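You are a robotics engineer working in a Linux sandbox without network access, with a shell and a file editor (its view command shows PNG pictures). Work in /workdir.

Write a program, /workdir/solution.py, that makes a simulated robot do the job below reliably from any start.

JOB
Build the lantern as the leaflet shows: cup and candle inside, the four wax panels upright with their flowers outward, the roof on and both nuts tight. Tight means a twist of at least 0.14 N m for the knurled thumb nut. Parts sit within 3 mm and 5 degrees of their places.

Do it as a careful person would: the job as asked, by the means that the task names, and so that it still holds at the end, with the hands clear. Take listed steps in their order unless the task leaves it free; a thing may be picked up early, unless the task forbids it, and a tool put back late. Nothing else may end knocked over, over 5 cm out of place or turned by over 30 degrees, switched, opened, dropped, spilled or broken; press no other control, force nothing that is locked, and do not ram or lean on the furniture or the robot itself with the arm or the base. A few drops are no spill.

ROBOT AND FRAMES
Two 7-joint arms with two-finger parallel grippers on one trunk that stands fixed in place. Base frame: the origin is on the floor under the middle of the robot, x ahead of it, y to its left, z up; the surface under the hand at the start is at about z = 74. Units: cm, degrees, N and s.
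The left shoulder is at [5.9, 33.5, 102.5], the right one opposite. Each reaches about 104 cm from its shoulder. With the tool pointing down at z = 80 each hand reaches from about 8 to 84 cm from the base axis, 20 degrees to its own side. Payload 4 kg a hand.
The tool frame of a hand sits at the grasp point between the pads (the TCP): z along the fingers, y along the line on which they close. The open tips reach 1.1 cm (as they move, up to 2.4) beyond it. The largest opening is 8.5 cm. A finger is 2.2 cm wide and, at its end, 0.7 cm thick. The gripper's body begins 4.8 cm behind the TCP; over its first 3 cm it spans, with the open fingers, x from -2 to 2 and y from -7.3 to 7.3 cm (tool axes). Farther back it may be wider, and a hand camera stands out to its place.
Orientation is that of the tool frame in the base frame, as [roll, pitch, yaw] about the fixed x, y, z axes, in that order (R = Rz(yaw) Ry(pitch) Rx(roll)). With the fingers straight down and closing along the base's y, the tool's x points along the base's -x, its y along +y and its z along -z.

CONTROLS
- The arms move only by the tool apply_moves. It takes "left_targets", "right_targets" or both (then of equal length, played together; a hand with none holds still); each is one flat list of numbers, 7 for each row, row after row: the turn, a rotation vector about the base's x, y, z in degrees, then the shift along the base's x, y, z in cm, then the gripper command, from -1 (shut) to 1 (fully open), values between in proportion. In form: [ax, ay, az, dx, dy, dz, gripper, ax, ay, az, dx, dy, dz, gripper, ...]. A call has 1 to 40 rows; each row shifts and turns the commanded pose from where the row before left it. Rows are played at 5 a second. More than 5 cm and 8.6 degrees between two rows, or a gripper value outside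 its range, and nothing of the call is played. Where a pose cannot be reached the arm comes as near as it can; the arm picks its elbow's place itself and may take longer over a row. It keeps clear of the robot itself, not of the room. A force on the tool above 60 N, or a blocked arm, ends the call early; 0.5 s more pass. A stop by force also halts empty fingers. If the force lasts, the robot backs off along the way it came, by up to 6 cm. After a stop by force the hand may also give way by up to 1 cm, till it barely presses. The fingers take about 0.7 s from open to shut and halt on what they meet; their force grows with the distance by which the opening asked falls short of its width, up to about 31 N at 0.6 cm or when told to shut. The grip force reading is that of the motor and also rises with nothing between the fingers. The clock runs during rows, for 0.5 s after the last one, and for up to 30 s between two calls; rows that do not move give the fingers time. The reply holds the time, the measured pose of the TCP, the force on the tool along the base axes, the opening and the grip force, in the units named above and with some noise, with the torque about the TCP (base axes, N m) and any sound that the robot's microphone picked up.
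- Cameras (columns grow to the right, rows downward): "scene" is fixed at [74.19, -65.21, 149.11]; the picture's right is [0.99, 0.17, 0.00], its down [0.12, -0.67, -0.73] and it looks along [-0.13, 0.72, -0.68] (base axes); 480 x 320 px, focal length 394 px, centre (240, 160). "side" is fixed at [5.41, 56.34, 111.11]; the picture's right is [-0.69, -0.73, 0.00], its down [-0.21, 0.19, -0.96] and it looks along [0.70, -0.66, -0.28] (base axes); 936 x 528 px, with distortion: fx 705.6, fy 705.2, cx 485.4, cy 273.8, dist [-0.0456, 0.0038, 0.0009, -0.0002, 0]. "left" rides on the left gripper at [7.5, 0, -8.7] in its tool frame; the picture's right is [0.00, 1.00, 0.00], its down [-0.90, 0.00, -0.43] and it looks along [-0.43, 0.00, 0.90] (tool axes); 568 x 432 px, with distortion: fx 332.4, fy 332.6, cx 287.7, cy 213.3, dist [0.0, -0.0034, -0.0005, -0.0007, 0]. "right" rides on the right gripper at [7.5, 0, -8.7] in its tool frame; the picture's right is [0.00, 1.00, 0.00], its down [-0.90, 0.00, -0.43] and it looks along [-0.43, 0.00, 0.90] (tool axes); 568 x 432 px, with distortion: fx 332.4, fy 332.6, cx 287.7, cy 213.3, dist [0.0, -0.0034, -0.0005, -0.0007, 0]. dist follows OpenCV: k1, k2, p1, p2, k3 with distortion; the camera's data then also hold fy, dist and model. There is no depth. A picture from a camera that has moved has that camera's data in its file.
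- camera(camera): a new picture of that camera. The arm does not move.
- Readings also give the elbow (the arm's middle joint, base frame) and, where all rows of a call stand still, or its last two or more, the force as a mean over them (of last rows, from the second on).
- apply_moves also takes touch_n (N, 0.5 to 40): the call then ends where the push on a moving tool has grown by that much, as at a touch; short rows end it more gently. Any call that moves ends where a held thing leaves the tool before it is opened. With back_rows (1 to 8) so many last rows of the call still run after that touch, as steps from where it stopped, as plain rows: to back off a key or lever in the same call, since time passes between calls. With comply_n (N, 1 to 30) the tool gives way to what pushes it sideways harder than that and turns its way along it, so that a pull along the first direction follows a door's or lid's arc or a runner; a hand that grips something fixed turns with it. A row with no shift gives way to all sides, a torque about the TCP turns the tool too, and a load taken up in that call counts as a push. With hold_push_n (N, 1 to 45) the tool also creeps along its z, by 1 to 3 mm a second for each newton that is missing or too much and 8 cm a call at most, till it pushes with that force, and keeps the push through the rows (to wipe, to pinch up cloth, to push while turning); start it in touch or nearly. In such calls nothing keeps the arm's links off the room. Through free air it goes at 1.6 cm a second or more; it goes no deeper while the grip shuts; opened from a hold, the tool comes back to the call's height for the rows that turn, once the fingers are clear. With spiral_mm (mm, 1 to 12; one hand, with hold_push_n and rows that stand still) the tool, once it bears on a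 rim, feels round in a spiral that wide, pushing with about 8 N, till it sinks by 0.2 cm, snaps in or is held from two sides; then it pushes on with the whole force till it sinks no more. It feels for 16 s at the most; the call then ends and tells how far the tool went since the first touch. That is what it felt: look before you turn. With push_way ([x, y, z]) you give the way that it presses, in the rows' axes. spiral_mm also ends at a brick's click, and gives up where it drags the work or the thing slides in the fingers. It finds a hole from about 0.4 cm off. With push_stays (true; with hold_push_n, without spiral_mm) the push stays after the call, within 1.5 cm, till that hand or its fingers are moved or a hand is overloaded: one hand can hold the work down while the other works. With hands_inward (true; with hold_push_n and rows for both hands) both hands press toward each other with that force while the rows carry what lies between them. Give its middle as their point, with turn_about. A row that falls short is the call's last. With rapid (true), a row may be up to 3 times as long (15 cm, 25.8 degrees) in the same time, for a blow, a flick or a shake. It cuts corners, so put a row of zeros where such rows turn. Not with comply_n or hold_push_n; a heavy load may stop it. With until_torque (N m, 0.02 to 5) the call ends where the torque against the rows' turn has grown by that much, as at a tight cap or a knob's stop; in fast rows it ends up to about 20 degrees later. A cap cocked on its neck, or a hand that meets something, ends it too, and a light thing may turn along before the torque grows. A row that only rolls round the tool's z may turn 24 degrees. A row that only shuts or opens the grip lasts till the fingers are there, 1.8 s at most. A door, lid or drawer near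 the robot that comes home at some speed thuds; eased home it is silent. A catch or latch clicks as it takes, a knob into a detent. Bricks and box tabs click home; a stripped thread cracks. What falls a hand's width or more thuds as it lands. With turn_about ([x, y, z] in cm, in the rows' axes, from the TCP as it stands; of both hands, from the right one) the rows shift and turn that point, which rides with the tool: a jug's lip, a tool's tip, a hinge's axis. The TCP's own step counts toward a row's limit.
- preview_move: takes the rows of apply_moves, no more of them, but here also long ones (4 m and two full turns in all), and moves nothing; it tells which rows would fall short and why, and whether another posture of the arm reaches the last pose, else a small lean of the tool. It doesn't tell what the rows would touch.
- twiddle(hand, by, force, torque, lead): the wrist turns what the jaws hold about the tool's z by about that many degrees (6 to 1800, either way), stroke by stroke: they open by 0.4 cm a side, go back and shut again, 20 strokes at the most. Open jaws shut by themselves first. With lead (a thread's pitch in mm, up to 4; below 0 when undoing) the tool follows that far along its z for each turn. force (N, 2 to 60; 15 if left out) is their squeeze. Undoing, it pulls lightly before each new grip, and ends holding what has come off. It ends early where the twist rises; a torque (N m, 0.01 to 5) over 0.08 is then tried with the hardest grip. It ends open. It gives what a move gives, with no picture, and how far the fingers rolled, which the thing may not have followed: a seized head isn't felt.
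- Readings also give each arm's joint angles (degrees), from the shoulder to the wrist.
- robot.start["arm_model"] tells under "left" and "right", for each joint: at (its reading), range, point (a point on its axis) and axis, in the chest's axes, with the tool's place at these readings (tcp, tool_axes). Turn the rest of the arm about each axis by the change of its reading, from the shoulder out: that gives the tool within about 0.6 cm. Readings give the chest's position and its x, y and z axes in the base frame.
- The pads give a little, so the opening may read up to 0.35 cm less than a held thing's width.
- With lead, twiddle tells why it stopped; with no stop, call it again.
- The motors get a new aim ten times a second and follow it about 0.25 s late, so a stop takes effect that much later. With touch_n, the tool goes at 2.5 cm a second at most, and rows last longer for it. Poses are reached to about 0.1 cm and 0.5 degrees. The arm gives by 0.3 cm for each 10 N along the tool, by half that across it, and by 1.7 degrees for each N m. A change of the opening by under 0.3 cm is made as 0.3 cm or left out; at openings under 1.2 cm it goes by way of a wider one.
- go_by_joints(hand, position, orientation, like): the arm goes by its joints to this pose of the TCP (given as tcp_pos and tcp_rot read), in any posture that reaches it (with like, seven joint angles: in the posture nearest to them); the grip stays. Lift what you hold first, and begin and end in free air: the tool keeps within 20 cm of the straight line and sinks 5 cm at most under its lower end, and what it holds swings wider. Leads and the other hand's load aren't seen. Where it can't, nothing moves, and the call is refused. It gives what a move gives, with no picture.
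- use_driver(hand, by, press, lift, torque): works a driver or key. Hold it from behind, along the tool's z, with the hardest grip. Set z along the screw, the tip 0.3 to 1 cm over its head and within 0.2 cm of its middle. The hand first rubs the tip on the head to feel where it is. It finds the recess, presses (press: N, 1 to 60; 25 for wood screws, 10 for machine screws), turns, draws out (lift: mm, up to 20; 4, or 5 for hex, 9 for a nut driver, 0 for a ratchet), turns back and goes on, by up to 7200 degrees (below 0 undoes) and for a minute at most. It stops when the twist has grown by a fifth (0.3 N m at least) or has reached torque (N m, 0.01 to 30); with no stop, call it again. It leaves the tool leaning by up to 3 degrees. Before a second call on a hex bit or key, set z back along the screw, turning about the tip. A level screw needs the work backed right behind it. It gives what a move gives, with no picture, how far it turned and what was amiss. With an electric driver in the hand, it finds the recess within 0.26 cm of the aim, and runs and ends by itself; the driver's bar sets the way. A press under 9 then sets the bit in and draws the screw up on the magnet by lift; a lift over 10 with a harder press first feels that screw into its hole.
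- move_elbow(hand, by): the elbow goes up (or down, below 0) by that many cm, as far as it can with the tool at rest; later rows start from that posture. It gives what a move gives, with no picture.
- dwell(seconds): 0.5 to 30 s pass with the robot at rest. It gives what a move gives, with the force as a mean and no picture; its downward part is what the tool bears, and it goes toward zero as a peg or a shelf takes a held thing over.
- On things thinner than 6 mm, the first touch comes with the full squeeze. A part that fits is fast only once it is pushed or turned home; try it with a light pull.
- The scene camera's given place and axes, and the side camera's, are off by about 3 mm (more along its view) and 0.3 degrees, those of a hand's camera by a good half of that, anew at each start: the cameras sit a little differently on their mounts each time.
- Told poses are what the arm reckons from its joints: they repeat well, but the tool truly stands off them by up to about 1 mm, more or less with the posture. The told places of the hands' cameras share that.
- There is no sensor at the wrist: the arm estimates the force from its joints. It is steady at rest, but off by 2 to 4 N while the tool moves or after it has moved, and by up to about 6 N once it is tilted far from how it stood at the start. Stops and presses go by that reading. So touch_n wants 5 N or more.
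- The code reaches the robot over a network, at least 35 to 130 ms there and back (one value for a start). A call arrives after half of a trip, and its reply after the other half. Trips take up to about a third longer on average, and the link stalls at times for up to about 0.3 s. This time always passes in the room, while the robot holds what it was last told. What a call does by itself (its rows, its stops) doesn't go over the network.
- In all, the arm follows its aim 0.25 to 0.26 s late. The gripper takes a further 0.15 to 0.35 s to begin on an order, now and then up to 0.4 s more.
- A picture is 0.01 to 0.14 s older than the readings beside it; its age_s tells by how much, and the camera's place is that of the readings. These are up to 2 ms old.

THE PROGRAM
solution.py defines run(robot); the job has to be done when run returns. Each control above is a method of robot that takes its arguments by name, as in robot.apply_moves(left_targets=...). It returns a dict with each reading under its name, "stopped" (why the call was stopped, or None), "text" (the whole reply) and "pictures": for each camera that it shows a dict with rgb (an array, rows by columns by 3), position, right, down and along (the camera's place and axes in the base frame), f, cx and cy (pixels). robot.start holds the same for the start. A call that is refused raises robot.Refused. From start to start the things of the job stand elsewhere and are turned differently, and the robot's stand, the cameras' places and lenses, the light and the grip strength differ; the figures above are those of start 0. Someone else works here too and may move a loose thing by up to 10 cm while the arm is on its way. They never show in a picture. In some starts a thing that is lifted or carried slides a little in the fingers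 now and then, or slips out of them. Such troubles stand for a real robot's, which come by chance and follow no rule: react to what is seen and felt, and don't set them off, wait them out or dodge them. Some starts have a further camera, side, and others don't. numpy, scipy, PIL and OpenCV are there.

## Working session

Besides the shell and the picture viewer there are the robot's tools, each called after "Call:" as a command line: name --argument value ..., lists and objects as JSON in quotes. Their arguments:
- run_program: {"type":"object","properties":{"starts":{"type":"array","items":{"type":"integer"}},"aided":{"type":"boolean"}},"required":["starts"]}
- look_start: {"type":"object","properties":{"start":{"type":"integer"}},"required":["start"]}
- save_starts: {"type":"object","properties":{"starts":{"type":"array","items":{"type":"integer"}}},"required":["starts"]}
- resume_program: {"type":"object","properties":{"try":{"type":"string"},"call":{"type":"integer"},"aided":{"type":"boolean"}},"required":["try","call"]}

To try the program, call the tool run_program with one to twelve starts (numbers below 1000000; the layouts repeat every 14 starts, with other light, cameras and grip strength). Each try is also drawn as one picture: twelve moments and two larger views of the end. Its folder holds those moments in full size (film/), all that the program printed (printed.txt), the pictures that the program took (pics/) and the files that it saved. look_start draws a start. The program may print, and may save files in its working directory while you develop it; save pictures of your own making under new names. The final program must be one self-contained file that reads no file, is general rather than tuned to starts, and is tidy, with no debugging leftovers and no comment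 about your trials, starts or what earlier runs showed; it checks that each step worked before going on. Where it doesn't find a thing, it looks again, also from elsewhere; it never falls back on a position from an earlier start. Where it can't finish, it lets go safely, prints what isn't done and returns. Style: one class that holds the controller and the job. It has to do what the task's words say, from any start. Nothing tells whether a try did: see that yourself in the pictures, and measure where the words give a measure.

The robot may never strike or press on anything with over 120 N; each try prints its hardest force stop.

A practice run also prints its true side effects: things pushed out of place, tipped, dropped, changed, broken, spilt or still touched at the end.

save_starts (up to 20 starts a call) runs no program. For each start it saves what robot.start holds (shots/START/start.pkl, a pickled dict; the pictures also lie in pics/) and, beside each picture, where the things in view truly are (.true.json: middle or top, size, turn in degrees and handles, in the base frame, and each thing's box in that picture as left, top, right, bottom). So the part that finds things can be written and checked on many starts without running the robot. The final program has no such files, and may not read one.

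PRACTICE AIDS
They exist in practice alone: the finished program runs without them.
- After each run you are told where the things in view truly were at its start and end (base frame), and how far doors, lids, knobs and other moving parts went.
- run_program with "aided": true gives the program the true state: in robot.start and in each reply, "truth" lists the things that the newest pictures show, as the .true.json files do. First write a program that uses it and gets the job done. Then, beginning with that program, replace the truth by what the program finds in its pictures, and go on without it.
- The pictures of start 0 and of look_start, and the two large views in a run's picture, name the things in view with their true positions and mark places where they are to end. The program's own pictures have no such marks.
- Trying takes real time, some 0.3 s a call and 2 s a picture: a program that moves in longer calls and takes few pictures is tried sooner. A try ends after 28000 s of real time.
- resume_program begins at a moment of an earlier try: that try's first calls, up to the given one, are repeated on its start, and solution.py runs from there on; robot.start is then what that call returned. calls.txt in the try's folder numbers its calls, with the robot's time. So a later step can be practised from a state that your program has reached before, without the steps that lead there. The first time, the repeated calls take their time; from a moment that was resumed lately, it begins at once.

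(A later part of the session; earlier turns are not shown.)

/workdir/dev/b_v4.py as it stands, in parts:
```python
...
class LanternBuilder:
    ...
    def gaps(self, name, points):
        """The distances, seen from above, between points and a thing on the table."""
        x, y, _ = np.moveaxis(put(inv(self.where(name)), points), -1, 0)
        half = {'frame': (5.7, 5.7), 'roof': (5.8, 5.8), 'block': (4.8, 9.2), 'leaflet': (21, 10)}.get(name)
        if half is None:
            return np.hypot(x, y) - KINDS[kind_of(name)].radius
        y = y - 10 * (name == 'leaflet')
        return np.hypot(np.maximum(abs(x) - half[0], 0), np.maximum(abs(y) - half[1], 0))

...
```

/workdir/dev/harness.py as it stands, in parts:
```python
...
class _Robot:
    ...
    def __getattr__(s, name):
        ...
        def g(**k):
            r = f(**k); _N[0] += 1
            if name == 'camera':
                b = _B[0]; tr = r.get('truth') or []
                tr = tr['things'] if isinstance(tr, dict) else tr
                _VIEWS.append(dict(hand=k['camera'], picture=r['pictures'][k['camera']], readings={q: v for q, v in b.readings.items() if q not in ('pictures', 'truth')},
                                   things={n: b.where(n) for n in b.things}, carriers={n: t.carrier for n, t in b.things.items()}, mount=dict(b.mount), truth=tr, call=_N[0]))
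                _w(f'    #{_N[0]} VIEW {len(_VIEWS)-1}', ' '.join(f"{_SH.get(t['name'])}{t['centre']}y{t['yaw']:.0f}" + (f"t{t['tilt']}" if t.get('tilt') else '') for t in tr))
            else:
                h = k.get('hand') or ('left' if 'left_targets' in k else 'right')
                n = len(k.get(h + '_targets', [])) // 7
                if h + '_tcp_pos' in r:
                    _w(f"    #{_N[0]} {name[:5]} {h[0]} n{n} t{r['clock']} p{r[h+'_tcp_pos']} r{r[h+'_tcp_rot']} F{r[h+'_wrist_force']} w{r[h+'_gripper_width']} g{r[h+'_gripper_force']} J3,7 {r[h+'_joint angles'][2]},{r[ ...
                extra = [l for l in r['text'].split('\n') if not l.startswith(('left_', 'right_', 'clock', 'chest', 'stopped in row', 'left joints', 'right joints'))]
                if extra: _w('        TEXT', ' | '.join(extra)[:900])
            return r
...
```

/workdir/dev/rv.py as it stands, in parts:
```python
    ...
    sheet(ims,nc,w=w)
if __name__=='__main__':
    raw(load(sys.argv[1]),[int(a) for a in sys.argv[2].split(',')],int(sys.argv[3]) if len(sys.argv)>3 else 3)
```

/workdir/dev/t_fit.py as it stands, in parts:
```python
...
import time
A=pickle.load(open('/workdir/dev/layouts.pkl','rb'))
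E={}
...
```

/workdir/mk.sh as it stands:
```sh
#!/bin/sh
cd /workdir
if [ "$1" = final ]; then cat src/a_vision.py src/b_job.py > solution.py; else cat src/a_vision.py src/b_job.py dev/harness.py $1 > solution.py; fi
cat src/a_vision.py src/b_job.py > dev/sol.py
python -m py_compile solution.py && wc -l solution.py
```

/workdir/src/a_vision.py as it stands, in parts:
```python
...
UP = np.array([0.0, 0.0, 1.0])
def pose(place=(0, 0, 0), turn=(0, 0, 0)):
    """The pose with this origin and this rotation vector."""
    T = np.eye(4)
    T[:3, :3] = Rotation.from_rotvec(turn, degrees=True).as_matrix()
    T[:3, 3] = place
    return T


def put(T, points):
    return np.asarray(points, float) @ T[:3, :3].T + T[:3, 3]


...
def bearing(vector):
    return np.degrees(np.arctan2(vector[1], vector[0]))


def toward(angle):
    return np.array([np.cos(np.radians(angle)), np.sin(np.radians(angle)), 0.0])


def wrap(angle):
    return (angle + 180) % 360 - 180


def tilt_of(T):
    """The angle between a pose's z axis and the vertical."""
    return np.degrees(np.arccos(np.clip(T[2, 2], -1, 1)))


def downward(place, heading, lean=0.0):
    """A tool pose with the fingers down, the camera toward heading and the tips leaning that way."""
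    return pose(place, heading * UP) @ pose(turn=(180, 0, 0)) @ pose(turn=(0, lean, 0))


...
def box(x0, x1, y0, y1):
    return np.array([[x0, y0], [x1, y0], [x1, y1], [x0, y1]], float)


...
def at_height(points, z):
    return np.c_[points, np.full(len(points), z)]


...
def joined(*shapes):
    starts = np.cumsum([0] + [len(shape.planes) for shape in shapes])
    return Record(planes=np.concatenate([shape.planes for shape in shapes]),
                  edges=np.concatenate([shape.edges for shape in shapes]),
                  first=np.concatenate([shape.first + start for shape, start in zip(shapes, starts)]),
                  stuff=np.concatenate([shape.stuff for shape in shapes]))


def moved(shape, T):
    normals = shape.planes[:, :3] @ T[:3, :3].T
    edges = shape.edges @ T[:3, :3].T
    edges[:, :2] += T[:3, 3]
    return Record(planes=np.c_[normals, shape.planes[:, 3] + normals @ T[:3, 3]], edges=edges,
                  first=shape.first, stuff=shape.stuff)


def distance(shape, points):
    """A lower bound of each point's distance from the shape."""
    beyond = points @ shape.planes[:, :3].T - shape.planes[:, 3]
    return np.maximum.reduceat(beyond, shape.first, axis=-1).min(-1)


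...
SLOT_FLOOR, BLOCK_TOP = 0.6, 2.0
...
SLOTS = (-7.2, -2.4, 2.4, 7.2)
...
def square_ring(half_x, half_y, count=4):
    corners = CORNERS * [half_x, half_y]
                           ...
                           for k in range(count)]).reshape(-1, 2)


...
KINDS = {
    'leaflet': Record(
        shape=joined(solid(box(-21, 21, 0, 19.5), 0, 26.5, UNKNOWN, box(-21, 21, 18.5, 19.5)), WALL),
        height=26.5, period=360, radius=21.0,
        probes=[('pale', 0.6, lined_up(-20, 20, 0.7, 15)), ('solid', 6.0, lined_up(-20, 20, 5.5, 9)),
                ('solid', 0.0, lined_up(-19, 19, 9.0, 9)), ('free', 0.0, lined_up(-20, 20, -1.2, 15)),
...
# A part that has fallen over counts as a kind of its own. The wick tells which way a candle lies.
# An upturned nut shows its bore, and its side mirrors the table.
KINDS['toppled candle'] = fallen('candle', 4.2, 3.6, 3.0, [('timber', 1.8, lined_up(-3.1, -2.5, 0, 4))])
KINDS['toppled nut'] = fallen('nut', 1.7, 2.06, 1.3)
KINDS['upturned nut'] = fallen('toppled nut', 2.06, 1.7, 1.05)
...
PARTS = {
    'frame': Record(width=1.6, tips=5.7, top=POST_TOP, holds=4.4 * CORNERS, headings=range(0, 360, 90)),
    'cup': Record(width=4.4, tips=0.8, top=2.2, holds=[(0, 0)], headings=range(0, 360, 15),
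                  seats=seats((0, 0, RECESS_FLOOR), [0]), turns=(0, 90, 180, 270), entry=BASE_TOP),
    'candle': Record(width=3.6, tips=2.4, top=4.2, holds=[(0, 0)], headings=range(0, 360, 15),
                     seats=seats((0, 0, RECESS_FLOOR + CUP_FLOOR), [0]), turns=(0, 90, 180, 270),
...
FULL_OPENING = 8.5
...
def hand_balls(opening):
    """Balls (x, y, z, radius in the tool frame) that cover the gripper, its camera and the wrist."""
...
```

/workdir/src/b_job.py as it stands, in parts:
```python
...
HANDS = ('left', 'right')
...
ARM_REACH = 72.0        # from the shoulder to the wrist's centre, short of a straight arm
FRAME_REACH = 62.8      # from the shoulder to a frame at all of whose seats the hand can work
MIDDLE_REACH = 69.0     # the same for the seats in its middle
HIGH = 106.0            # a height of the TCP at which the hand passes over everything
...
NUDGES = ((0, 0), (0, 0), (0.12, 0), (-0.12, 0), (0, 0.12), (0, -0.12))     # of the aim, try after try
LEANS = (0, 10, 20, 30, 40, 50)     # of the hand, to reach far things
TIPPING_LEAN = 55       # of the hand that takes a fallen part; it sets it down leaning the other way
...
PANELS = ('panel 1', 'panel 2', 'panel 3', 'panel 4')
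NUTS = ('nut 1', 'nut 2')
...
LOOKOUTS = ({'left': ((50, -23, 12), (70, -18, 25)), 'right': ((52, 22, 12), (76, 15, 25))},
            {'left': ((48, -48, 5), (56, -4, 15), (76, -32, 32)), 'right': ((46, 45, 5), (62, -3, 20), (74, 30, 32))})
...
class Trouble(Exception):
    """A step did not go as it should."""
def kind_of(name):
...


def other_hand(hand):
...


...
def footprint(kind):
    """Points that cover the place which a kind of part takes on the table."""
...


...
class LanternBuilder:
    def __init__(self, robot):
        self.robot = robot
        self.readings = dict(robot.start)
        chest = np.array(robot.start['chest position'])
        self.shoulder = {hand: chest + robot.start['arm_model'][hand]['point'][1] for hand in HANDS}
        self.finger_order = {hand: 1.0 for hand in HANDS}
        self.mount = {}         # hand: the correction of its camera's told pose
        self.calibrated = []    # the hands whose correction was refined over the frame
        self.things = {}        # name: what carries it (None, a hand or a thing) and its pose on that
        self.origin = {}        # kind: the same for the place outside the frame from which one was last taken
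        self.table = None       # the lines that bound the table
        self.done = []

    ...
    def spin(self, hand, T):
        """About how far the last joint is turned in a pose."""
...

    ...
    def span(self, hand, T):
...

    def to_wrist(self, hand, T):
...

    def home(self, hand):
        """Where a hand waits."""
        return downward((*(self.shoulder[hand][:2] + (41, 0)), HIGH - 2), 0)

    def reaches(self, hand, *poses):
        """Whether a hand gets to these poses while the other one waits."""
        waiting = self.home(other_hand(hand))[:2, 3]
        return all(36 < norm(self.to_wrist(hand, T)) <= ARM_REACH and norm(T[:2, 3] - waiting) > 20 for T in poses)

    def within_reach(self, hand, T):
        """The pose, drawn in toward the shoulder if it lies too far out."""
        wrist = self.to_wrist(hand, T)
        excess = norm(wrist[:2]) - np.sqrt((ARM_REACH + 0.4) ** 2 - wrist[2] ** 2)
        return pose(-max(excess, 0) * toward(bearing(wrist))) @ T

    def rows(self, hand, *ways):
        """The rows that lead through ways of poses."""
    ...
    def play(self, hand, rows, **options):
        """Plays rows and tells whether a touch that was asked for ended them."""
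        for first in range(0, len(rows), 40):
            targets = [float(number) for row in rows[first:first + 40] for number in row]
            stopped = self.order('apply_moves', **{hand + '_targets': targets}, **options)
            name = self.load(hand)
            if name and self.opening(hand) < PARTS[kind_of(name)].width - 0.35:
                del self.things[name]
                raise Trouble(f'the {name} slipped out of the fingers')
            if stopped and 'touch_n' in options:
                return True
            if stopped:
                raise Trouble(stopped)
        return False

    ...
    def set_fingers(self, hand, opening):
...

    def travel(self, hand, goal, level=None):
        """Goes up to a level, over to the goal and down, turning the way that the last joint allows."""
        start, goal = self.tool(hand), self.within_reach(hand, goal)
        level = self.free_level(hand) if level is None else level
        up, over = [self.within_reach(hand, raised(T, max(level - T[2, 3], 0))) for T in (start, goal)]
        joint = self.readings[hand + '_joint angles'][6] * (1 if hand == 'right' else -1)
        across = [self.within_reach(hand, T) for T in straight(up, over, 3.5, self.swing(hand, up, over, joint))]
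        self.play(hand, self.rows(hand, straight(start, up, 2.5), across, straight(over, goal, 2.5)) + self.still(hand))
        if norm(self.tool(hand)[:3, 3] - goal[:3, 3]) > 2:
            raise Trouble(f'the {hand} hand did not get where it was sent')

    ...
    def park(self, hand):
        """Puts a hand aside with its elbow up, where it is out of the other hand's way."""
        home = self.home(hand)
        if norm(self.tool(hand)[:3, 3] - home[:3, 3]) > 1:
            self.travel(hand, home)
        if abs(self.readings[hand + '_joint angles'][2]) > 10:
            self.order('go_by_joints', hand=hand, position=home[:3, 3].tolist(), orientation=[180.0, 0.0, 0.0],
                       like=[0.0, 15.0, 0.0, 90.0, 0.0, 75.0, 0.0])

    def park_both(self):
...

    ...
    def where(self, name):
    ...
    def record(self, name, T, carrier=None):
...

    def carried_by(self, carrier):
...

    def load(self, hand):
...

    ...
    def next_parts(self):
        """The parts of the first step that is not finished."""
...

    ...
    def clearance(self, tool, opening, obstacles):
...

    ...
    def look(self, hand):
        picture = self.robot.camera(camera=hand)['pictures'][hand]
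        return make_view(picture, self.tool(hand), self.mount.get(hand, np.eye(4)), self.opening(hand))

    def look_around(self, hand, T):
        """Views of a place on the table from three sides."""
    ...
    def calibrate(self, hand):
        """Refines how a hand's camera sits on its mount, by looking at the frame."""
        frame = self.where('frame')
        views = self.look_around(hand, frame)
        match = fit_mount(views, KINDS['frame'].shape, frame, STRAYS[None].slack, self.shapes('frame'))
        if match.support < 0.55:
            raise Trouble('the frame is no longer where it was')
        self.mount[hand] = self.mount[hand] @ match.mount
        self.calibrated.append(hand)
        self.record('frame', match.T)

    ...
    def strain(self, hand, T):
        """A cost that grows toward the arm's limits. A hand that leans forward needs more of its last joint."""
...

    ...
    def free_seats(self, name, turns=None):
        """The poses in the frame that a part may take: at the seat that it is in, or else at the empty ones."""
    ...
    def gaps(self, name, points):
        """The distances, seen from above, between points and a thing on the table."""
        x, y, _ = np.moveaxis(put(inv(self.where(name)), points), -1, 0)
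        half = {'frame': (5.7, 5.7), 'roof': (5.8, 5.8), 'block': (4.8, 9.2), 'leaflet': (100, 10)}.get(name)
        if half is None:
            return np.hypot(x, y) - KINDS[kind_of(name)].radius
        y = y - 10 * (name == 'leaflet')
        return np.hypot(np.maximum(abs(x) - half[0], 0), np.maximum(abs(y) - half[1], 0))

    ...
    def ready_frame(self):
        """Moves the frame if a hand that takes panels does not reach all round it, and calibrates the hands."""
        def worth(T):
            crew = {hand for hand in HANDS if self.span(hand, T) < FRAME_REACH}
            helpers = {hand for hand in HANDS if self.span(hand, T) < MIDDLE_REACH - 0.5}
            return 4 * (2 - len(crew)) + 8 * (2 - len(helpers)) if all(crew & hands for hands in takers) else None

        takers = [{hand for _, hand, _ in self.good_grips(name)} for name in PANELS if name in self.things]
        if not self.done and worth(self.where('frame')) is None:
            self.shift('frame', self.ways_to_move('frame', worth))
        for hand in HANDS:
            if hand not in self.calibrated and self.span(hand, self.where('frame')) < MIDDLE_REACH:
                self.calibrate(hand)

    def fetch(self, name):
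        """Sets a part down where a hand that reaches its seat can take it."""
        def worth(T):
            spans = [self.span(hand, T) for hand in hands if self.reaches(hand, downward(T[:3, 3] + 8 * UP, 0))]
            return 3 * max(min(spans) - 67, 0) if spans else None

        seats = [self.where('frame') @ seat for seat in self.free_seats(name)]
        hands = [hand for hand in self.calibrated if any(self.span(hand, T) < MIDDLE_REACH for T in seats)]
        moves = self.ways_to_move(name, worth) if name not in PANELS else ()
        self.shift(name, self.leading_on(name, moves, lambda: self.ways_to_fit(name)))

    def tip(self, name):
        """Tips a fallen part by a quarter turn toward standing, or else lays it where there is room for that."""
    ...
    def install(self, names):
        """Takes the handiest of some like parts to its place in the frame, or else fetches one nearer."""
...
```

```bash
cd /workdir && python - <<'E'
b=open('src/b_job.py').read()
b=b.replace("'leaflet': (100, 10)}","'leaflet': (21, 10)}")
open('src/b_job.py','w').write(b)
E
./mk.sh >/dev/null; cd dev && cat > mock.py <<'E'
"""offline kinematic test of the planner: no physics, no pictures"""
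from rv import *
import time
LAY=pickle.load(open('/workdir/dev/layouts.pkl','rb')); TAB=pickle.load(open('/workdir/dev/tables.pkl','rb'))
STARTS={n:{k:v for k,v in pickle.load(open(f'/workdir/shots/{n}/start.pkl','rb')).items() if k!='pictures'} for n in range(14)}
class R:
    class Refused(Exception): pass
class Mock(LanternBuilder):
    def __init__(s,n,rng):
        r=R(); r.start=STARTS[n]
        super().__init__(r); s.log=[]; s.T={h:s.home(h) for h in HANDS}; s.n=n; s.w={h:8.5 for h in HANDS}; s.warn={}; s.target=None
        for h in HANDS: s.readings[h+'_joint angles']=[0]*7
        nuts=iter(NUTS)
        for k,c,y in LAY[n]:
            T=pose((*c[:2],74),y*UP)
            if k=='leaflet': T=T@pose((0,-9.4,0))
            if k=='panel': continue
            s.record(next(nuts) if k=='nut' else k,T)
        for name,y in zip(PANELS,SLOTS): s.record(name,s.where('block')@pose((0,y,SLOT_FLOOR),180*rng.integers(2)*UP),'block')
        if n in TAB: s.table=TAB[n]['table']
        else: s.table=ConvexHull(put(s.where('leaflet'),at_height(box(-33,35,-46,14),0))[:,:2]).equations
        s.mount={h:np.eye(4) for h in HANDS}
    def tool(s,h): return s.T[h]
    def opening(s,h): return s.w[h]
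    def note(s,key,val):
        key=f'{key}@{s.target}'; s.warn[key]=min(s.warn.get(key,99),round(float(val),1))
    def order(s,control,**k):
        if control!='apply_moves': return 'torque'
        h='left' if 'left_targets' in k else 'right'; rows=np.reshape(k[h+'_targets'],(-1,7)); load=s.load(h)
        skip=[n for n in s.things if n==load or (n==s.target and not load)]
        obs={n:moved(KINDS[kind_of(n)].shape,s.where(n)) for n in s.things if n not in skip}; allobs=joined(*obs.values())
        for r in rows:
            if norm(r[:3])>8.6 or norm(r[3:6])>5: s.note('ROW',-norm(r[3:6]))
            T=s.T[h].copy(); T[:3,:3]=pose(turn=r[:3])[:3,:3]@T[:3,:3]; T[:3,3]+=r[3:6]; s.T[h]=T
            sg=1 if h=='right' else -1; J=s.readings[h+'_joint angles']; j=J[6]*sg; J[6]=sg*(j+wrap(s.spin(h,T)-j))
            if abs(J[6])>172: s.note('J7',-abs(J[6]))
            w=(r[6]+1)/2*8.5
            s.w[h]=PARTS[kind_of(s.target)].width if w==0 else w
            d=norm(s.to_wrist(h,T))
            if d>73.2: s.note('far',-d)
            if d<33: s.note('near',d)
            if norm(T[:2,3]-s.T[other_hand(h)][:2,3])<17: s.note('hands',norm(T[:2,3]-s.T[other_hand(h)][:2,3]))
            if s.clearance(T,s.w[h],allobs)<0.5:
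                for n,o in obs.items():
                    c=s.clearance(T,s.w[h],o)
                    if c<(0.5 if n=='leaflet' else -0.1): s.note('hit '+n,c)
            B=hand_balls(s.w[h]); low=np.min(put(T,B[:,:3])[:,2]-B[:,3])-74
            if low<-0.1: s.note('table',low)
            if load and 'leaflet' in obs:
                c=distance(obs['leaflet'],put(s.where(load),footprint(kind_of(load)))).min()
                if c<0.5: s.note('load-leaflet',c)
    def look(s,h): return None
    def sight(s,*a): return True
    def face_panel(s,*a): return True
    def check_load(s,*a): pass
    def sight_stud(s,*a): pass
    def survey(s):
        s.target='survey'; s.park_both()
        for hand,places in LOOKOUTS[0].items():
            s.park(other_hand(hand)); s.set_fingers(hand,FULL_OPENING)
            for reach,angle,lean in places:
                s.travel(hand,downward((*(s.shoulder[hand]+reach*toward(angle))[:2],HIGH),angle,lean),HIGH)
    def calibrate(s,h): s.target='cal'; s.look_around(h,s.where('frame')); s.calibrated.append(h)
    def park(s,h):
        if norm(s.tool(h)[:3,3]-s.home(h)[:3,3])>1: s.travel(h,s.home(h))
    def pick(s,h,name,grip):
        s.target=name; s.log.append(f'{name}:{h[0]}'); super().pick(h,name,grip)
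    def set_down(s,h,goal,lift):
        s.log.append(f'->{goal[:2,3].round()}l{lift:.0f}'); super().set_down(h,goal,lift)
    def seat(s,h,carrier,seat):
        super().seat(h,carrier,seat); s.log.append(f's{s.strain(h,s.T[h]):.0f}')
    def find_holes(s,h):
        if np.random.rand()<.5: s.record('roof',s.where('roof')@pose(turn=90*UP),h)
    def tighten(s,h): return True
    def job(s,event=None):
        s.survey(); s.ready_frame(); k=0
        while s.next_parts():
            if event: event(s)
            s.install(s.next_parts()); k+=1
            if k>25: raise Trouble('loop')
        s.park_both()
def nudge(b,name,rng,far=10):
    for _ in range(200):
        d=rng.uniform(3,far)*toward(rng.uniform(0,360)); T=pose(d)@b.where(name)@pose(turn=rng.uniform(-20,20)*UP)
        pts=put(T,footprint(kind_of(name)) if name!='block' else at_height(square_ring(4.8,9.2,8),0))
        if np.max(pts[:,:2]@b.table[:,:2].T+b.table[:,2])>-1: continue
        if all(b.gaps(o,pts).min()>1.0 for o in b.carried_by(None) if o!=name):
            b.record(name,T); return T
def short(b): return ' '.join(b.log).replace('panel ','p').replace('nut ','n').replace('.','')
if __name__=='__main__':
    rng=np.random.default_rng(0)
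    for n in map(int,sys.argv[1:]) if sys.argv[1:] else range(14):
        b=Mock(n,rng); t=time.process_time()
        try: b.job(); r='ok'
        except Trouble as e: r=str(e)
        print(n,r,round(time.process_time()-t,1),short(b),b.warn)
E
python mock.py; python - <<'E'
from mock import *
for n in range(14):
    b=Mock(n,np.random.default_rng(0)); L=inv(b.where('leaflet'))
    print(n,{k:put(L,b.where(k)[:3,3])[:2].round().tolist() for k in b.carried_by(None) if put(L,b.where(k)[:3,3])[1]>-8 and k!='leaflet'}, 'frame',b.where('frame')[:2,3],'block',b.where('block')[:2,3])
E
```

```text
0 ok 2.5 frame:l ->[61  7]l2 cup:r s1 candle:r s1 p1:l s0 p4:l s0 p2:l s0 p3:l s1 roof:r ->[ 70 -14]l2 roof:r s1 n1:l s0 n2:r ->[67 -6]l2 n2:r s0 {'hit frame@cup': -0.1}
1 ok 2.4 frame:l ->[58 -1]l2 cup:r s0 candle:r ->[ 70 -15]l2 candle:r s0 p1:l s0 p2:r s0 p3:l s1 p4:l s0 roof:r ->[ 69 -13]l3 roof:r s0 n2:l s0 n1:r ->[ 71 -20]l2 n1:r s1 {'hit frame@cup': -0.2}
2 ok 2.3 cup:l s0 candle:r s0 p1:l s0 p2:l s0 p3:l s0 p4:l s1 roof:r ->[68 -9]l2 roof:r s0 n1:l s0 n2:l ->[65  6]l2 n2:l s0 {'hit frame@cup': -0.2}
3 ok 2.3 frame:r ->[59  0]l2 cup:r s0 candle:l ->[68  7]l2 candle:l s0 p1:l s0 p2:l s0 p3:l s1 p4:l s0 roof:r ->[ 71 -16]l2 roof:r s0 n2:l s0 n1:l s1 {'hit frame@cup': -0.2}
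4 ok 2.3 frame:l ->[63 10]l2 cup:r ->[60 -6]l2 cup:l s0 candle:r ->[62 -3]l2 candle:l s0 p1:l s0 p2:l s0 p3:l s2 p4:l s0 roof:r ->[59 -7]l2 roof:l s0 n2:l s0 n1:r ->[ 56 -11]l2 n1:l s1 {'hit frame@cup': -0.1}
5 ok 1.3 cup:r ->[ 70 -15]l2 cup:r s0 candle:r ->[ 70 -14]l2 candle:r s0 p2:l s0 p1:l s0 p3:r s0 p4:r s0 roof:r s0 n1:r s0 n2:r s1 {'hit frame@cup': -0.2}
6 ok 1.0 cup:r s0 candle:r s0 p1:l s0 p2:l s0 p3:l s0 p4:l s0 roof:r ->[ 70 -13]l2 roof:r s1 n2:r s0 n1:r s2 {'hit frame@cup': -0.1}
7 ok 1.8 frame:l ->[66 13]l2 cup:l s0 candle:l s0 p4:l s0 p1:l s0 p2:l s0 p3:l s2 roof:r ->[59 -4]l3 roof:l s0 n1:r ->[65  0]l2 n1:l s0 n2:r ->[64 -1]l2 n2:l s0 {'hit frame@cup': -0.1}
8 ok 1.9 frame:l ->[58  1]l2 cup:l s0 candle:r s0 p2:l s0 p1:l s0 p3:l s0 p4:l s0 roof:r ->[ 70 -13]l2 roof:r s0 n1:l s0 n2:l s1 {'hit frame@cup': -0.2}
9 there is no way to put the panel 3 where it is needed 1.0 frame:r ->[ 48 -13]l2 cup:r s0 candle:l s0 p1:r s0 p2:r s0 {'hit frame@cup': -0.2}
10 ok 1.5 frame:l ->[65 12]l2 cup:l s0 candle:r ->[59 -7]l2 candle:l s0 p1:l s0 p2:l s0 p3:l s2 p4:l s0 roof:r ->[61 -5]l2 roof:l s0 n1:l s0 n2:r ->[64  0]l2 n2:l s2 {'hit frame@cup': -0.2}
11 ok 1.2 frame:l ->[61  4]l2 cup:r ->[ 70 -15]l2 cup:r s0 candle:r s0 p3:l s0 p4:r s0 p1:l s0 p2:l s1 roof:r s1 n2:r s0 n1:l s0 {'hit frame@cup': -0.2}
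12 ok 1.8 frame:l ->[61  4]l2 cup:r ->[ 72 -23]l2 cup:r s0 candle:l s0 p1:l s0 p2:l s0 p3:l s0 p4:l s1 roof:r ->[ 73 -25]l3 roof:r s1 n1:r s0 n2:r ->[57 -9]l2 n2:l s0 {'hit frame@cup': -0.1}
13 ok 1.3 cup:r ->[68 -8]l2 cup:r s0 candle:r s0 p1:r s0 p2:r s0 p3:r s0 p4:r s0 roof:r s0 n1:l ->[60  6]l2 n1:r s0 n2:l ->[40 14]l2 n2:r s0 {'hit frame@cup': -0.2}
0 {} frame [67.8  8.7] block [55.7 21.5]
1 {} frame [70.   4.1] block [50.2 12.4]
2 {'cup': [-22.0, -8.0], 'nut 1': [-30.0, -3.0]} frame [56.   0.9] block [44.3  8. ]
3 {} frame [60.  0.] block [52.8 16.4]
4 {} frame [66.9  6.8] block [51.8 18.9]
5 {} frame [58.8 -5.4] block [48.5  8.5]
6 {} frame [59.8  3. ] block [50.7 13.6]
7 {'nut 1': [17.0, -8.0]} frame [73.3 15.5] block [53.1 19.8]
8 {} frame [66.2  1.8] block [50.2 21.2]
9 {} frame [ 61.  -22.5] block [46.  13.2]
10 {} frame [69.5 10.2] block [57.8 23. ]
11 {} frame [67.7  5.3] block [44.5  4.1]
12 {'roof': [32.0, -5.0]} frame [70.5  1.1] block [54.8 18.9]
13 {'nut 1': [2.0, -7.0]} frame [ 56.1 -13.9] block [46.   7.4]
```

```bash
cd /workdir && python - <<'E'
b=open('src/b_job.py').read()
def cut(a,z,new):
    global b
    i=b.index(a); j=b.index(z,i); b=b[:i]+new+b[j:]
cut("FRAME_REACH = ","HIGH = ","""WORK_REACH = 69.3       # the same seen from above, with the hand upright over the frame
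HAND_ROOM = 20.0        # between the hands
""")
cut("    def home(self","    def within_reach",'''    def reaches(self, hand, *poses):
        """Whether a hand gets to these poses while the other one waits."""
        waiting = self.home[other_hand(hand)][:2, 3]
        return all(36 < norm(self.to_wrist(hand, T)) <= ARM_REACH and norm(T[:2, 3] - waiting) > HAND_ROOM
                   for T in poses)

    def crew(self, T, radius=0.0):
        """The hands that can work all round a place, out to a radius."""
        return {hand for hand in HANDS if 35 + radius < self.span(hand, T) < WORK_REACH - radius
                and norm((T - self.home[other_hand(hand)])[:2, 3]) > HAND_ROOM + radius}

''')
b=b.replace("""        self.finger_order = {hand: 1.0""","""        self.home = {hand: downward((*(self.shoulder[hand][:2] + (41, 0)), HIGH - 2), 0) for hand in HANDS}
        self.finger_order = {hand: 1.0""")
b=b.replace("home = self.home(hand)","home = self.home[hand]")
cut("            crew = {hand for hand in HANDS if self.span","        takers = ","""            crew, helpers = self.crew(T, 6.5), self.crew(T, 0.8)
            return 4 * (2 - len(crew)) + 8 * (2 - len(helpers)) if all(crew & hands for hands in takers) else None

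""")
cut("        for hand in HANDS:\n            if hand not in self.calibrated","    def fetch(","""        for hand in sorted(self.crew(self.where('frame')) - self.calibrated):
            self.calibrate(hand)

""")
b=b.replace("self.calibrated = []    #","self.calibrated = set()     #").replace("self.calibrated.append(hand)","self.calibrated.add(hand)")
cut("            spans = [self.span(hand, T)","        moves = self.ways_to_move","""            return 0 if hands & self.crew(T, 2.5) else 6 if hands & self.crew(T) else None

        hands = self.calibrated & set().union(*[self.crew(self.where('frame') @ seat) for seat in self.free_seats(name)])
""")
open('src/b_job.py','w').write(b)
E
./mk.sh >/dev/null; cd dev; sed -i 's/s\.home(h)/s.home[h]/g; s/s.calibrated.append/s.calibrated.add/' mock.py; sed -i "s/else -0.1): s.note('hit/else -0.3): s.note('hit/" mock.py; python mock.py; cat > mock2.py <<'E'
from mock import *
rng=np.random.default_rng(int(sys.argv[1])); bad=0; N=int(sys.argv[2])
for k in range(N):
    n=k%14; b=Mock(n,rng); name=rng.choice(['cup','candle','roof','nut 1','nut 2','frame','block'],p=[.25,.25,.15,.1,.1,.075,.075]); st=[]
    def ev(s):
        if not st and (name in s.next_parts() or (name=='block' and 'panel 1' in s.next_parts())): st.append(nudge(s,name,rng))
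    if name=='frame': st.append(nudge(b,name,rng))
    try: b.job(ev); r='ok'
    except Trouble as e: r=str(e)
    if r!='ok' or b.warn: bad+=1; print(n,name,st[0][:2,3].round() if st and st[0] is not None else None,r,short(b) if r!='ok' else '',b.warn,flush=True)
print('bad',bad,'of',N)
E
(python mock2.py 1 100 > /tmp/m1.txt &  python mock2.py 2 100 > /tmp/m2.txt; wait); cat /tmp/m1.txt /tmp/m2.txt | cut -c1-250
```

```text
0 ok 2.0 frame:l ->[61  7]l2 cup:r s1 candle:r s1 p1:l s0 p4:l s0 p2:l s0 p3:l s1 roof:r ->[ 70 -15]l2 roof:r s2 n1:l s0 n2:r ->[67 -7]l2 n2:r s0 {}
1 ok 1.9 frame:l ->[58 -1]l2 cup:r s0 candle:r ->[ 69 -13]l2 candle:r s0 p1:l s0 p2:r s0 p3:l s1 p4:l s0 roof:r ->[ 69 -13]l3 roof:r s0 n2:l s0 n1:r ->[ 71 -20]l2 n1:r s1 {}
2 ok 1.7 cup:l s0 candle:r s0 p1:l s0 p2:l s0 p3:l s0 p4:l s1 roof:r ->[68 -9]l2 roof:r s0 n1:l s0 n2:l ->[65  6]l2 n2:l s0 {}
3 ok 1.8 frame:r ->[59  0]l2 cup:r s0 candle:l ->[68  8]l2 candle:l s0 p1:l s0 p2:l s0 p3:l s1 p4:l s0 roof:r ->[ 70 -14]l2 roof:r s0 n2:l s0 n1:l s1 {}
4 ok 1.9 frame:l ->[63 10]l2 cup:r ->[60 -5]l2 cup:l s0 candle:r ->[61 -4]l2 candle:l s0 p1:l s0 p2:l s0 p3:l s2 p4:l s0 roof:r ->[58 -7]l2 roof:l s0 n2:l s0 n1:r ->[58 -8]l2 n1:l s1 {}
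5 ok 1.0 cup:r ->[ 70 -16]l2 cup:r s0 candle:r ->[ 69 -12]l2 candle:r s0 p2:l s0 p1:l s0 p3:r s0 p4:r s0 roof:r s0 n1:r s0 n2:r s1 {}
6 ok 0.8 cup:r s0 candle:r s0 p1:l s0 p2:l s0 p3:l s0 p4:l s0 roof:r ->[ 69 -12]l2 roof:r s1 n2:r s0 n1:r s2 {}
7 ok 1.5 frame:l ->[66 13]l2 cup:l s0 candle:l s0 p4:l s0 p1:l s0 p2:l s0 p3:l s2 roof:r ->[59 -4]l3 roof:l s0 n1:r ->[65  1]l2 n1:l s0 n2:r ->[64 -1]l2 n2:l s0 {}
8 ok 1.5 frame:l ->[58  1]l2 cup:l s0 candle:r s0 p2:l s0 p1:l s0 p3:l s0 p4:l s0 roof:r ->[ 70 -14]l2 roof:r s0 n1:l s0 n2:l s1 {}
9 ok 2.0 frame:r ->[44 -7]l2 cup:r s0 candle:l s0 p1:l s0 p2:r s0 p3:l s0 p4:l s0 roof:r ->[ 70 -15]l2 roof:r s0 n1:r s0 n2:r s0 {}
10 ok 1.2 frame:l ->[65 12]l2 cup:l s0 candle:r ->[59 -7]l2 candle:l s0 p1:l s0 p2:l s0 p3:l s2 p4:l s0 roof:r ->[60 -5]l2 roof:l s0 n1:l s0 n2:r ->[64  0]l2 n2:l s2 {}
11 ok 1.1 frame:l ->[61  4]l2 cup:r ->[ 69 -15]l2 cup:r s0 candle:r s0 p3:l s0 p4:r s0 p1:l s0 p2:l s1 roof:r s1 n2:r s0 n1:l s0 {}
12 ok 1.5 frame:l ->[61  4]l2 cup:r ->[ 72 -24]l2 cup:r s0 candle:l s0 p1:l s0 p2:l s0 p3:l s0 p4:l s1 roof:l ->[70 16]l2 roof:l s0 n1:r s0 n2:r ->[57 -9]l2 n2:l s0 {}
13 ok 0.9 cup:r ->[67 -7]l2 cup:r s0 candle:r s0 p1:r s0 p2:r s0 p3:r s0 p4:r s0 roof:r s0 n2:l s0 n1:l ->[61  4]l2 n1:r s0 {}
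bad 0 of 100
12 roof [97.  0.] there is no way to put the roof where it is needed frame:l ->[61  4]l2 cup:r ->[ 72 -24]l2 cup:r s0 candle:l s0 p2:l s0 p1:l s0 p4:l s0 p3:l s1 {}
bad 1 of 100
```

```bash
cd /workdir && sed -i 's/^LEANS = (0, 10, 20, 30, 40, 50)    /LEANS = (0, 10, 20, 30, 40, 50, 60)/' src/b_job.py && ./mk.sh >/dev/null; cd dev; cat > mock3.py <<'E'
from mock import *
import copy
rng=np.random.default_rng(int(sys.argv[1])); bad=0; N=int(sys.argv[2]); moves=[]; cpu=[]
class Stop(Exception): pass
for k in range(N):
    n=k%14; b=Mock(n,rng); kind=rng.choice(['toppled nut','upturned nut','toppled candle'],p=[.4,.35,.25]); base=kind.split()[1]
    def ev(s):
        if kind_of(s.next_parts()[0])==base: raise Stop
    try: b.job(ev)
    except Stop: pass
    name0=b.next_parts()[0]; src=b.where(name0 if rng.random()<.5 else 'frame'); name=name0.replace(base,kind)
    del b.things[name0]; b.record(name,pose(src[:3,3],rng.uniform(0,360)*UP)); T=nudge(b,name,rng,14); b.log=[]; b.warn={}; t=time.process_time()
    if T is None: continue
    try:
        for step in range(5):
            b.survey(); b.tip(name); T2=b.where(name)
            if tilt_of(T2)>45:
                T2=T2@KINDS[kind_of(name)].tipped; del b.things[name]
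                name=name.replace('upturned','toppled') if 'upturned' in name else name.replace('toppled ','')
                b.record(name,T2)
                if name==name0: break
        else: raise Trouble('loop')
        r='ok'; moves.append(step+1)
    except Trouble as e: r=str(e)
    cpu.append(time.process_time()-t)
    if r!='ok' or b.warn: bad+=1; print(n,kind,T[:2,3].round(),round(bearing(T[:3,0])),'gapF',b.gaps('frame',T[:3,3]).round(1),r,short(b),b.warn,flush=True)
print('bad',bad,'of',N,np.bincount(moves),np.mean(cpu),np.max(cpu))
E
(timeout 550 python mock3.py 1 42 > /tmp/m1.txt &  timeout 550 python mock3.py 2 42 > /tmp/m2.txt; wait); cat /tmp/m1.txt /tmp/m2.txt | cut -c1-250
```

```text
0 toppled nut [74.  4.] 121 gapF 6.5 ok toppled n1:l ->[56 -6]l15 toppled n1:r ->[57 -6]l15 {'table@toppled nut 1': -0.2}
1 toppled nut [66. -6.] 167 gapF 3.8 there is no way to put the toppled nut 1 where it is needed  {}
2 toppled nut [60. 12.] -41 gapF 5.0 ok toppled n1:l ->[60 34]l15 toppled n1:l ->[60 32]l15 {'table@toppled nut 1': -0.2, 'hit leaflet@toppled nut 1': -0.5}
3 toppled candle [71. -3.] -58 gapF 4.5 there is no way to put the toppled candle where it is needed  {}
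4 upturned nut [72.  5.] 22 gapF 3.9 ok upturned n1:r ->[76 -4]l2 upturned n1:r ->[76 -3]l15 toppled n1:r ->[ 62 -17]l2 toppled n1:l ->[ 63 -17]l15 {'table@upturned nut 1': -0.1, 'table@toppled nut 1': -0.2}
5 toppled nut [70. -1.] 89 gapF 4.3 there is no way to put the toppled nut 1 where it is needed  {}
6 toppled nut [56. -8.] 49 gapF 3.9 ok toppled n1:r ->[62 -9]l2 toppled n1:r ->[60 -8]l15 {'table@toppled nut 1': -0.2}
7 upturned nut [90. -7.] -154 gapF 25.5 ok upturned n1:r ->[ 70 -18]l15 upturned n1:l ->[ 68 -14]l15 toppled n1:r ->[ 66 -14]l15 toppled n1:l ->[ 67 -14]l15 {'table@upturned nut 1': -0.1, 'table@toppled nut 1': -0.2}
8 toppled nut [69. 20.] 105 gapF 14.5 ok toppled n1:l ->[69 20]l15 toppled n1:l ->[69 19]l15 {'table@toppled nut 1': -0.2}
10 upturned nut [46. 15.] -172 gapF 11.1 ok upturned n1:l ->[46 15]l15 upturned n1:r ->[47 11]l15 toppled n1:l ->[45 13]l2 toppled n1:r ->[47 11]l15 {'table@upturned nut 1': -0.1, 'table@toppled nut 1': -0.2}
12 toppled nut [62. -7.] 123 gapF 3.7 ok toppled n1:r ->[55 -5]l2 toppled n1:r ->[56 -5]l15 {'table@toppled nut 1': -0.2}
0 upturned nut [65. -1.] 105 gapF 2.5 ok upturned n1:r ->[65 -5]l2 upturned n1:r ->[65 -4]l15 toppled n1:r ->[ 60 -13]l2 toppled n1:r ->[ 58 -12]l15 {'table@upturned nut 1': -0.1, 'table@toppled nut 1': -0.2}
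1 toppled nut [ 73. -17.] -133 gapF 16.1 ok toppled n1:r ->[ 69 -20]l15 toppled n1:r ->[ 69 -23]l15 {'table@toppled nut 1': -0.2}
2 upturned nut [66. 28.] -29 gapF 21.3 ok upturned n1:l ->[67 29]l2 upturned n1:l ->[65 30]l15 toppled n1:l ->[ 58 -15]l15 toppled n1:r ->[ 60 -20]l15 {'table@upturned nut 1': -0.1, 'hit leaflet@toppled nut 1': 0.4, 'table@toppled nut 1': -0.2}
5 toppled nut [ 51. -25.] 118 gapF 15.6 ok toppled n1:r ->[ 66 -32]l15 toppled n1:r ->[ 66 -33]l15 {'table@toppled nut 1': -0.2}
6 toppled nut [53. -5.] -162 gapF 5.1 ok toppled n1:l ->[ 55 -14]l15 toppled n1:r ->[ 53 -15]l15 {'table@toppled nut 1': -0.2}
7 upturned nut [96.  9.] 38 gapF 22.0 there is no way to put the upturned nut 1 where it is needed  {}
8 toppled nut [61. -8.] 7 gapF 2.6 there is no way to put the toppled nut 1 where it is needed  {}
9 upturned nut [70. 10.] -65 gapF 25.8 ok upturned n1:l ->[69  9]l2 upturned n1:r ->[69 10]l15 toppled n1:l ->[66  7]l2 toppled n1:l ->[66  8]l15 {'table@upturned nut 1': -0.1, 'table@toppled nut 1': -0.2}
10 upturned nut [70.  1.] -171 gapF 6.2 ok upturned n1:r ->[70 -2]l15 upturned n1:r ->[70 -1]l15 toppled n1:l ->[ 70 -10]l2 toppled n1:r ->[70 -9]l15 {'table@upturned nut 1': -0.1, 'table@toppled nut 1': -0.2}
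11 upturned nut [ 53. -13.] -144 gapF 12.7 ok upturned n1:r ->[ 52 -14]l15 upturned n1:l ->[ 53 -13]l15 toppled n1:r ->[ 52 -14]l15 toppled n1:l ->[ 53 -12]l15 {'table@upturned nut 1': -0.1, 'table@toppled nut 1': -0.2}
12 upturned nut [ 62. -23.] -18 gapF 18.6 ok upturned n1:r ->[ 65 -20]l2 upturned n1:r ->[ 65 -19]l15 toppled n1:r ->[ 65 -20]l2 toppled n1:r ->[ 65 -19]l15 {'table@upturned nut 1': -0.1, 'table@toppled nut 1': -0.2}
13 toppled candle [57. -1.] 177 gapF 4.9 there is no way to put the toppled candle where it is needed  {}
0 upturned nut [73. -8.] -61 gapF 12.9 ok upturned n1:r ->[ 73 -12]l2 upturned n1:r ->[ 73 -11]l15 toppled n1:r ->[ 69 -24]l2 toppled n1:l ->[ 64 -15]l15 {'table@upturned nut 1': -0.1, 'table@toppled nut 1': -0.2}
1 toppled nut [ 72. -14.] -146 gapF 13.6 ok toppled n1:r ->[ 73 -30]l15 toppled n1:r ->[ 73 -29]l15 {'table@toppled nut 1': -0.2}
2 toppled nut [57. 13.] 90 gapF 4.4 there is no way to put the toppled nut 1 where it is needed  {}
3 upturned nut [29.  7.] -106 gapF 23.0 ok upturned n1:l ->[65 11]l4 upturned n1:l ->[65 10]l15 toppled n1:l ->[66 13]l15 toppled n1:l ->[64 11]l15 {'table@upturned nut 1': -0.1, 'table@toppled nut 1': -0.2}
4 upturned nut [71. -0.] 60 gapF 7.4 ok upturned n1:r ->[70  1]l15 toppled n1:r ->[ 54 -10]l2 toppled n1:l ->[55 -8]l15 {'table@upturned nut 1': -0.1, 'table@toppled nut 1': -0.2}
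5 toppled nut [ 56. -16.] 121 gapF 5.7 ok toppled n1:r ->[ 68 -19]l15 toppled n1:r ->[ 65 -18]l15 {'table@toppled nut 1': -0.2}
6 upturned nut [70. -4.] -56 gapF 6.7 ok upturned n1:r ->[ 72 -15]l2 upturned n1:r ->[ 72 -14]l15 toppled n1:r ->[ 75 -26]l2 toppled n1:r ->[ 75 -25]l15 {'table@upturned nut 1': -0.1, 'table@toppled nut 1': -0.2}
8 toppled nut [68. -4.] 146 gapF 5.3 ok toppled n1:r ->[71 -9]l15 toppled n1:r ->[71 -8]l15 {'table@toppled nut 1': -0.2}
9 upturned nut [65. -5.] -7 gapF 13.4 ok upturned n1:r ->[65 -5]l2 upturned n1:l ->[66 -5]l15 toppled n1:r ->[65 -6]l15 toppled n1:l ->[66 -5]l15 {'table@upturned nut 1': -0.1, 'table@toppled nut 1': -0.2}
10 upturned nut [46.  8.] 40 gapF 12.6 ok upturned n1:r ->[46  8]l2 upturned n1:r ->[47  7]l15 toppled n1:l ->[46  8]l2 toppled n1:r ->[47  7]l15 {'table@upturned nut 1': -0.1, 'table@toppled nut 1': -0.2}
11 upturned nut [69. 14.] -99 gapF 6.4 there is no way to put the toppled nut 1 where it is needed upturned n1:l ->[67 14]l2 upturned n1:l ->[67 13]l15 {'table@upturned nut 1': -0.1}
12 upturned nut [52. -4.] 153 gapF 6.7 ok upturned n1:r ->[ 55 -10]l15 upturned n1:r ->[ 54 -10]l15 toppled n1:l ->[ 56 -10]l15 {'table@upturned nut 1': -0.1, 'table@toppled nut 1': -0.2}
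13 toppled nut [ 70. -10.] 1 gapF 7.0 ok toppled n1:r ->[72 -5]l2 toppled n1:l ->[72 -6]l15 {'table@toppled nut 1': -0.2}
bad 36 of 42 [ 0  1 17  2 14] 8.300512006499995 124.27659556799999
1 upturned nut [ 71. -33.] -136 gapF 26.8 ok upturned n1:r ->[ 71 -33]l15 upturned n1:r ->[ 71 -32]l15 toppled n1:r ->[ 71 -33]l2 toppled n1:r ->[ 71 -32]l15 {'table@upturned nut 1': -0.1, 'table@toppled nut 1': -0.2}
2 upturned nut [48. -9.] -85 gapF 6.5 ok upturned n1:r ->[ 63 -21]l2 upturned n1:r ->[ 60 -20]l15 toppled n1:r ->[ 60 -20]l15 {'table@upturned nut 1': -0.1, 'table@toppled nut 1': -0.2}
4 toppled nut [70. -1.] 160 gapF 7.1 ok toppled n1:l ->[64 -5]l15 toppled n1:r ->[65 -7]l15 {'table@toppled nut 1': -0.2}
5 toppled candle [83. -6.] 75 gapF 18.2 there is no way to put the toppled candle where it is needed  {}
7 upturned nut [95. -8.] 87 gapF 29.2 ok upturned n1:r ->[ 90 -10]l2 upturned n1:r ->[ 82 -15]l15 toppled n1:l ->[50  3]l3 toppled n1:r ->[50  1]l15 {'table@upturned nut 1': -0.1, 'table@toppled nut 1': -0.2}
9 toppled nut [60. -5.] 150 gapF 9.2 ok toppled n1:r ->[61 -3]l15 toppled n1:l ->[64 -1]l15 {'table@toppled nut 1': -0.2}
10 toppled nut [52. -1.] -155 gapF 12.5 ok toppled n1:l ->[52  0]l15 toppled n1:r ->[52 -1]l15 {'table@toppled nut 1': -0.2}
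11 upturned nut [59. -8.] 45 gapF 5.9 there is no way to put the toppled nut 1 where it is needed upturned n1:r ->[63 -8]l2 upturned n1:r ->[60 -7]l15 {'table@upturned nut 1': -0.1}
12 upturned nut [74. -1.] 32 gapF 6.6 there is no way to put the toppled nut 1 where it is needed upturned n1:r ->[78 -6]l2 upturned n1:r ->[78 -5]l15 {'table@upturned nut 1': -0.1}
13 upturned nut [64.  6.] 177 gapF 13.9 ok upturned n1:l ->[64  6]l15 upturned n1:l ->[65  9]l15 toppled n1:l ->[64  9]l15 toppled n1:l ->[63 12]l15 {'table@upturned nut 1': -0.1, 'table@toppled nut 1': -0.2}
0 toppled nut [49. -4.] -139 gapF 10.4 ok toppled n1:l ->[48  0]l15 toppled n1:r ->[49 -1]l15 {'table@toppled nut 1': -0.2}
1 toppled nut [ 88. -23.] 4 gapF 31.4 ok toppled n1:r ->[ 86 -22]l15 {'table@toppled nut 1': -0.2}
3 toppled nut [29.  5.] -52 gapF 22.2 there is no way to put the toppled nut 1 where it is needed  {}
4 toppled nut [62. -0.] 115 gapF 2.3 ok toppled n1:r ->[62 -3]l2 toppled n1:r ->[61 -4]l15 {'table@toppled nut 1': -0.2}
5 toppled candle [ 75. -14.] 75 gapF 12.2 ok toppled candle:r ->[ 76 -16]l12 {'hit frame@toppled candle': -0.5}
6 toppled nut [69. -1.] 151 gapF 3.4 there is no way to put the toppled nut 1 where it is needed  {}
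8 upturned nut [72. 10.] 103 gapF 8.6 ok upturned n1:l ->[70 -8]l2 upturned n1:r ->[70 -7]l15 toppled n1:r ->[ 66 -20]l2 toppled n1:r ->[ 66 -19]l15 {'table@upturned nut 1': -0.1, 'table@toppled nut 1': -0.2}
9 toppled nut [58.  9.] -66 gapF 14.8 ok toppled n1:l ->[58  5]l2 toppled n1:l ->[61  4]l15 {'table@toppled nut 1': -0.2}
10 toppled nut [45. 14.] 98 gapF 12.1 ok toppled n1:r ->[47 11]l15 {'table@toppled nut 1': -0.2}
11 upturned nut [70. 11.] 123 gapF 4.1 ok upturned n1:l ->[63 18]l15 upturned n1:l ->[63 22]l15 toppled n1:l ->[61 21]l15 toppled n1:l ->[62 23]l15 {'table@upturned nut 1': -0.1, 'table@toppled nut 1': -0.2}
12 toppled nut [69. -1.] -96 gapF 3.6 there is no way to put the toppled nut 1 where it is needed  {}
13 upturned nut [61.  9.] 169 gapF 15.5 ok upturned n1:l ->[62 11]l15 upturned n1:l ->[62 13]l15 toppled n1:l ->[62 12]l2 toppled n1:l ->[62 13]l15 {'table@upturned nut 1': -0.1, 'table@toppled nut 1': -0.2}
1 toppled candle [62. 11.] -43 gapF 5.7 there is no way to put the toppled candle where it is needed  {}
2 upturned nut [56. 14.] -56 gapF 5.1 ok upturned n1:l ->[58 15]l2 upturned n1:l ->[59 20]l15 toppled n1:l ->[58 20]l15 {'table@upturned nut 1': -0.1, 'table@toppled nut 1': -0.2}
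3 toppled nut [47. -1.] -17 gapF 4.3 ok toppled n1:r ->[ 68 -28]l2 toppled n1:r ->[ 67 -29]l15 {'table@toppled nut 1': -0.2}
4 upturned nut [ 75. -24.] 60 gapF 28.9 ok upturned n1:r ->[ 75 -25]l15 toppled n1:r ->[ 72 -20]l2 toppled n1:r ->[ 72 -21]l15 {'table@upturned nut 1': -0.1, 'table@toppled nut 1': -0.2}
5 toppled nut [ 55. -15.] -34 gapF 4.0 there is no way to put the toppled nut 1 where it is needed  {}
6 upturned nut [ 51. -18.] 34 gapF 15.4 ok upturned n1:r ->[ 60 -16]l2 upturned n1:l ->[ 60 -15]l15 toppled n1:r ->[51 -6]l15 toppled n1:r ->[50 -8]l15 {'table@upturned nut 1': -0.1, 'table@toppled nut 1': -0.2}
7 toppled nut [87.  6.] 157 gapF 14.3 ok toppled n1:l ->[63 -7]l15 toppled n1:r ->[61 -8]l15 {'table@toppled nut 1': -0.2}
8 toppled nut [71. 21.] -81 gapF 16.3 ok toppled n1:l ->[71 21]l2 toppled n1:l ->[67 25]l15 {'table@toppled nut 1': -0.2}
12 upturned nut [ 65. -17.] -37 gapF 14.1 ok upturned n1:r ->[ 65 -16]l15 toppled n1:r ->[ 65 -18]l2 toppled n1:r ->[ 65 -17]l15 {'table@upturned nut 1': -0.1, 'table@toppled nut 1': -0.2}
13 upturned nut [63. -5.] 20 gapF 5.5 ok upturned n1:r ->[62  0]l2 upturned n1:r ->[64  2]l15 toppled n1:l ->[64  3]l15 {'table@upturned nut 1': -0.1, 'table@toppled nut 1': -0.2}
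bad 32 of 42 [ 0  4 18  5  7] 4.987133444690473 32.476803061
```

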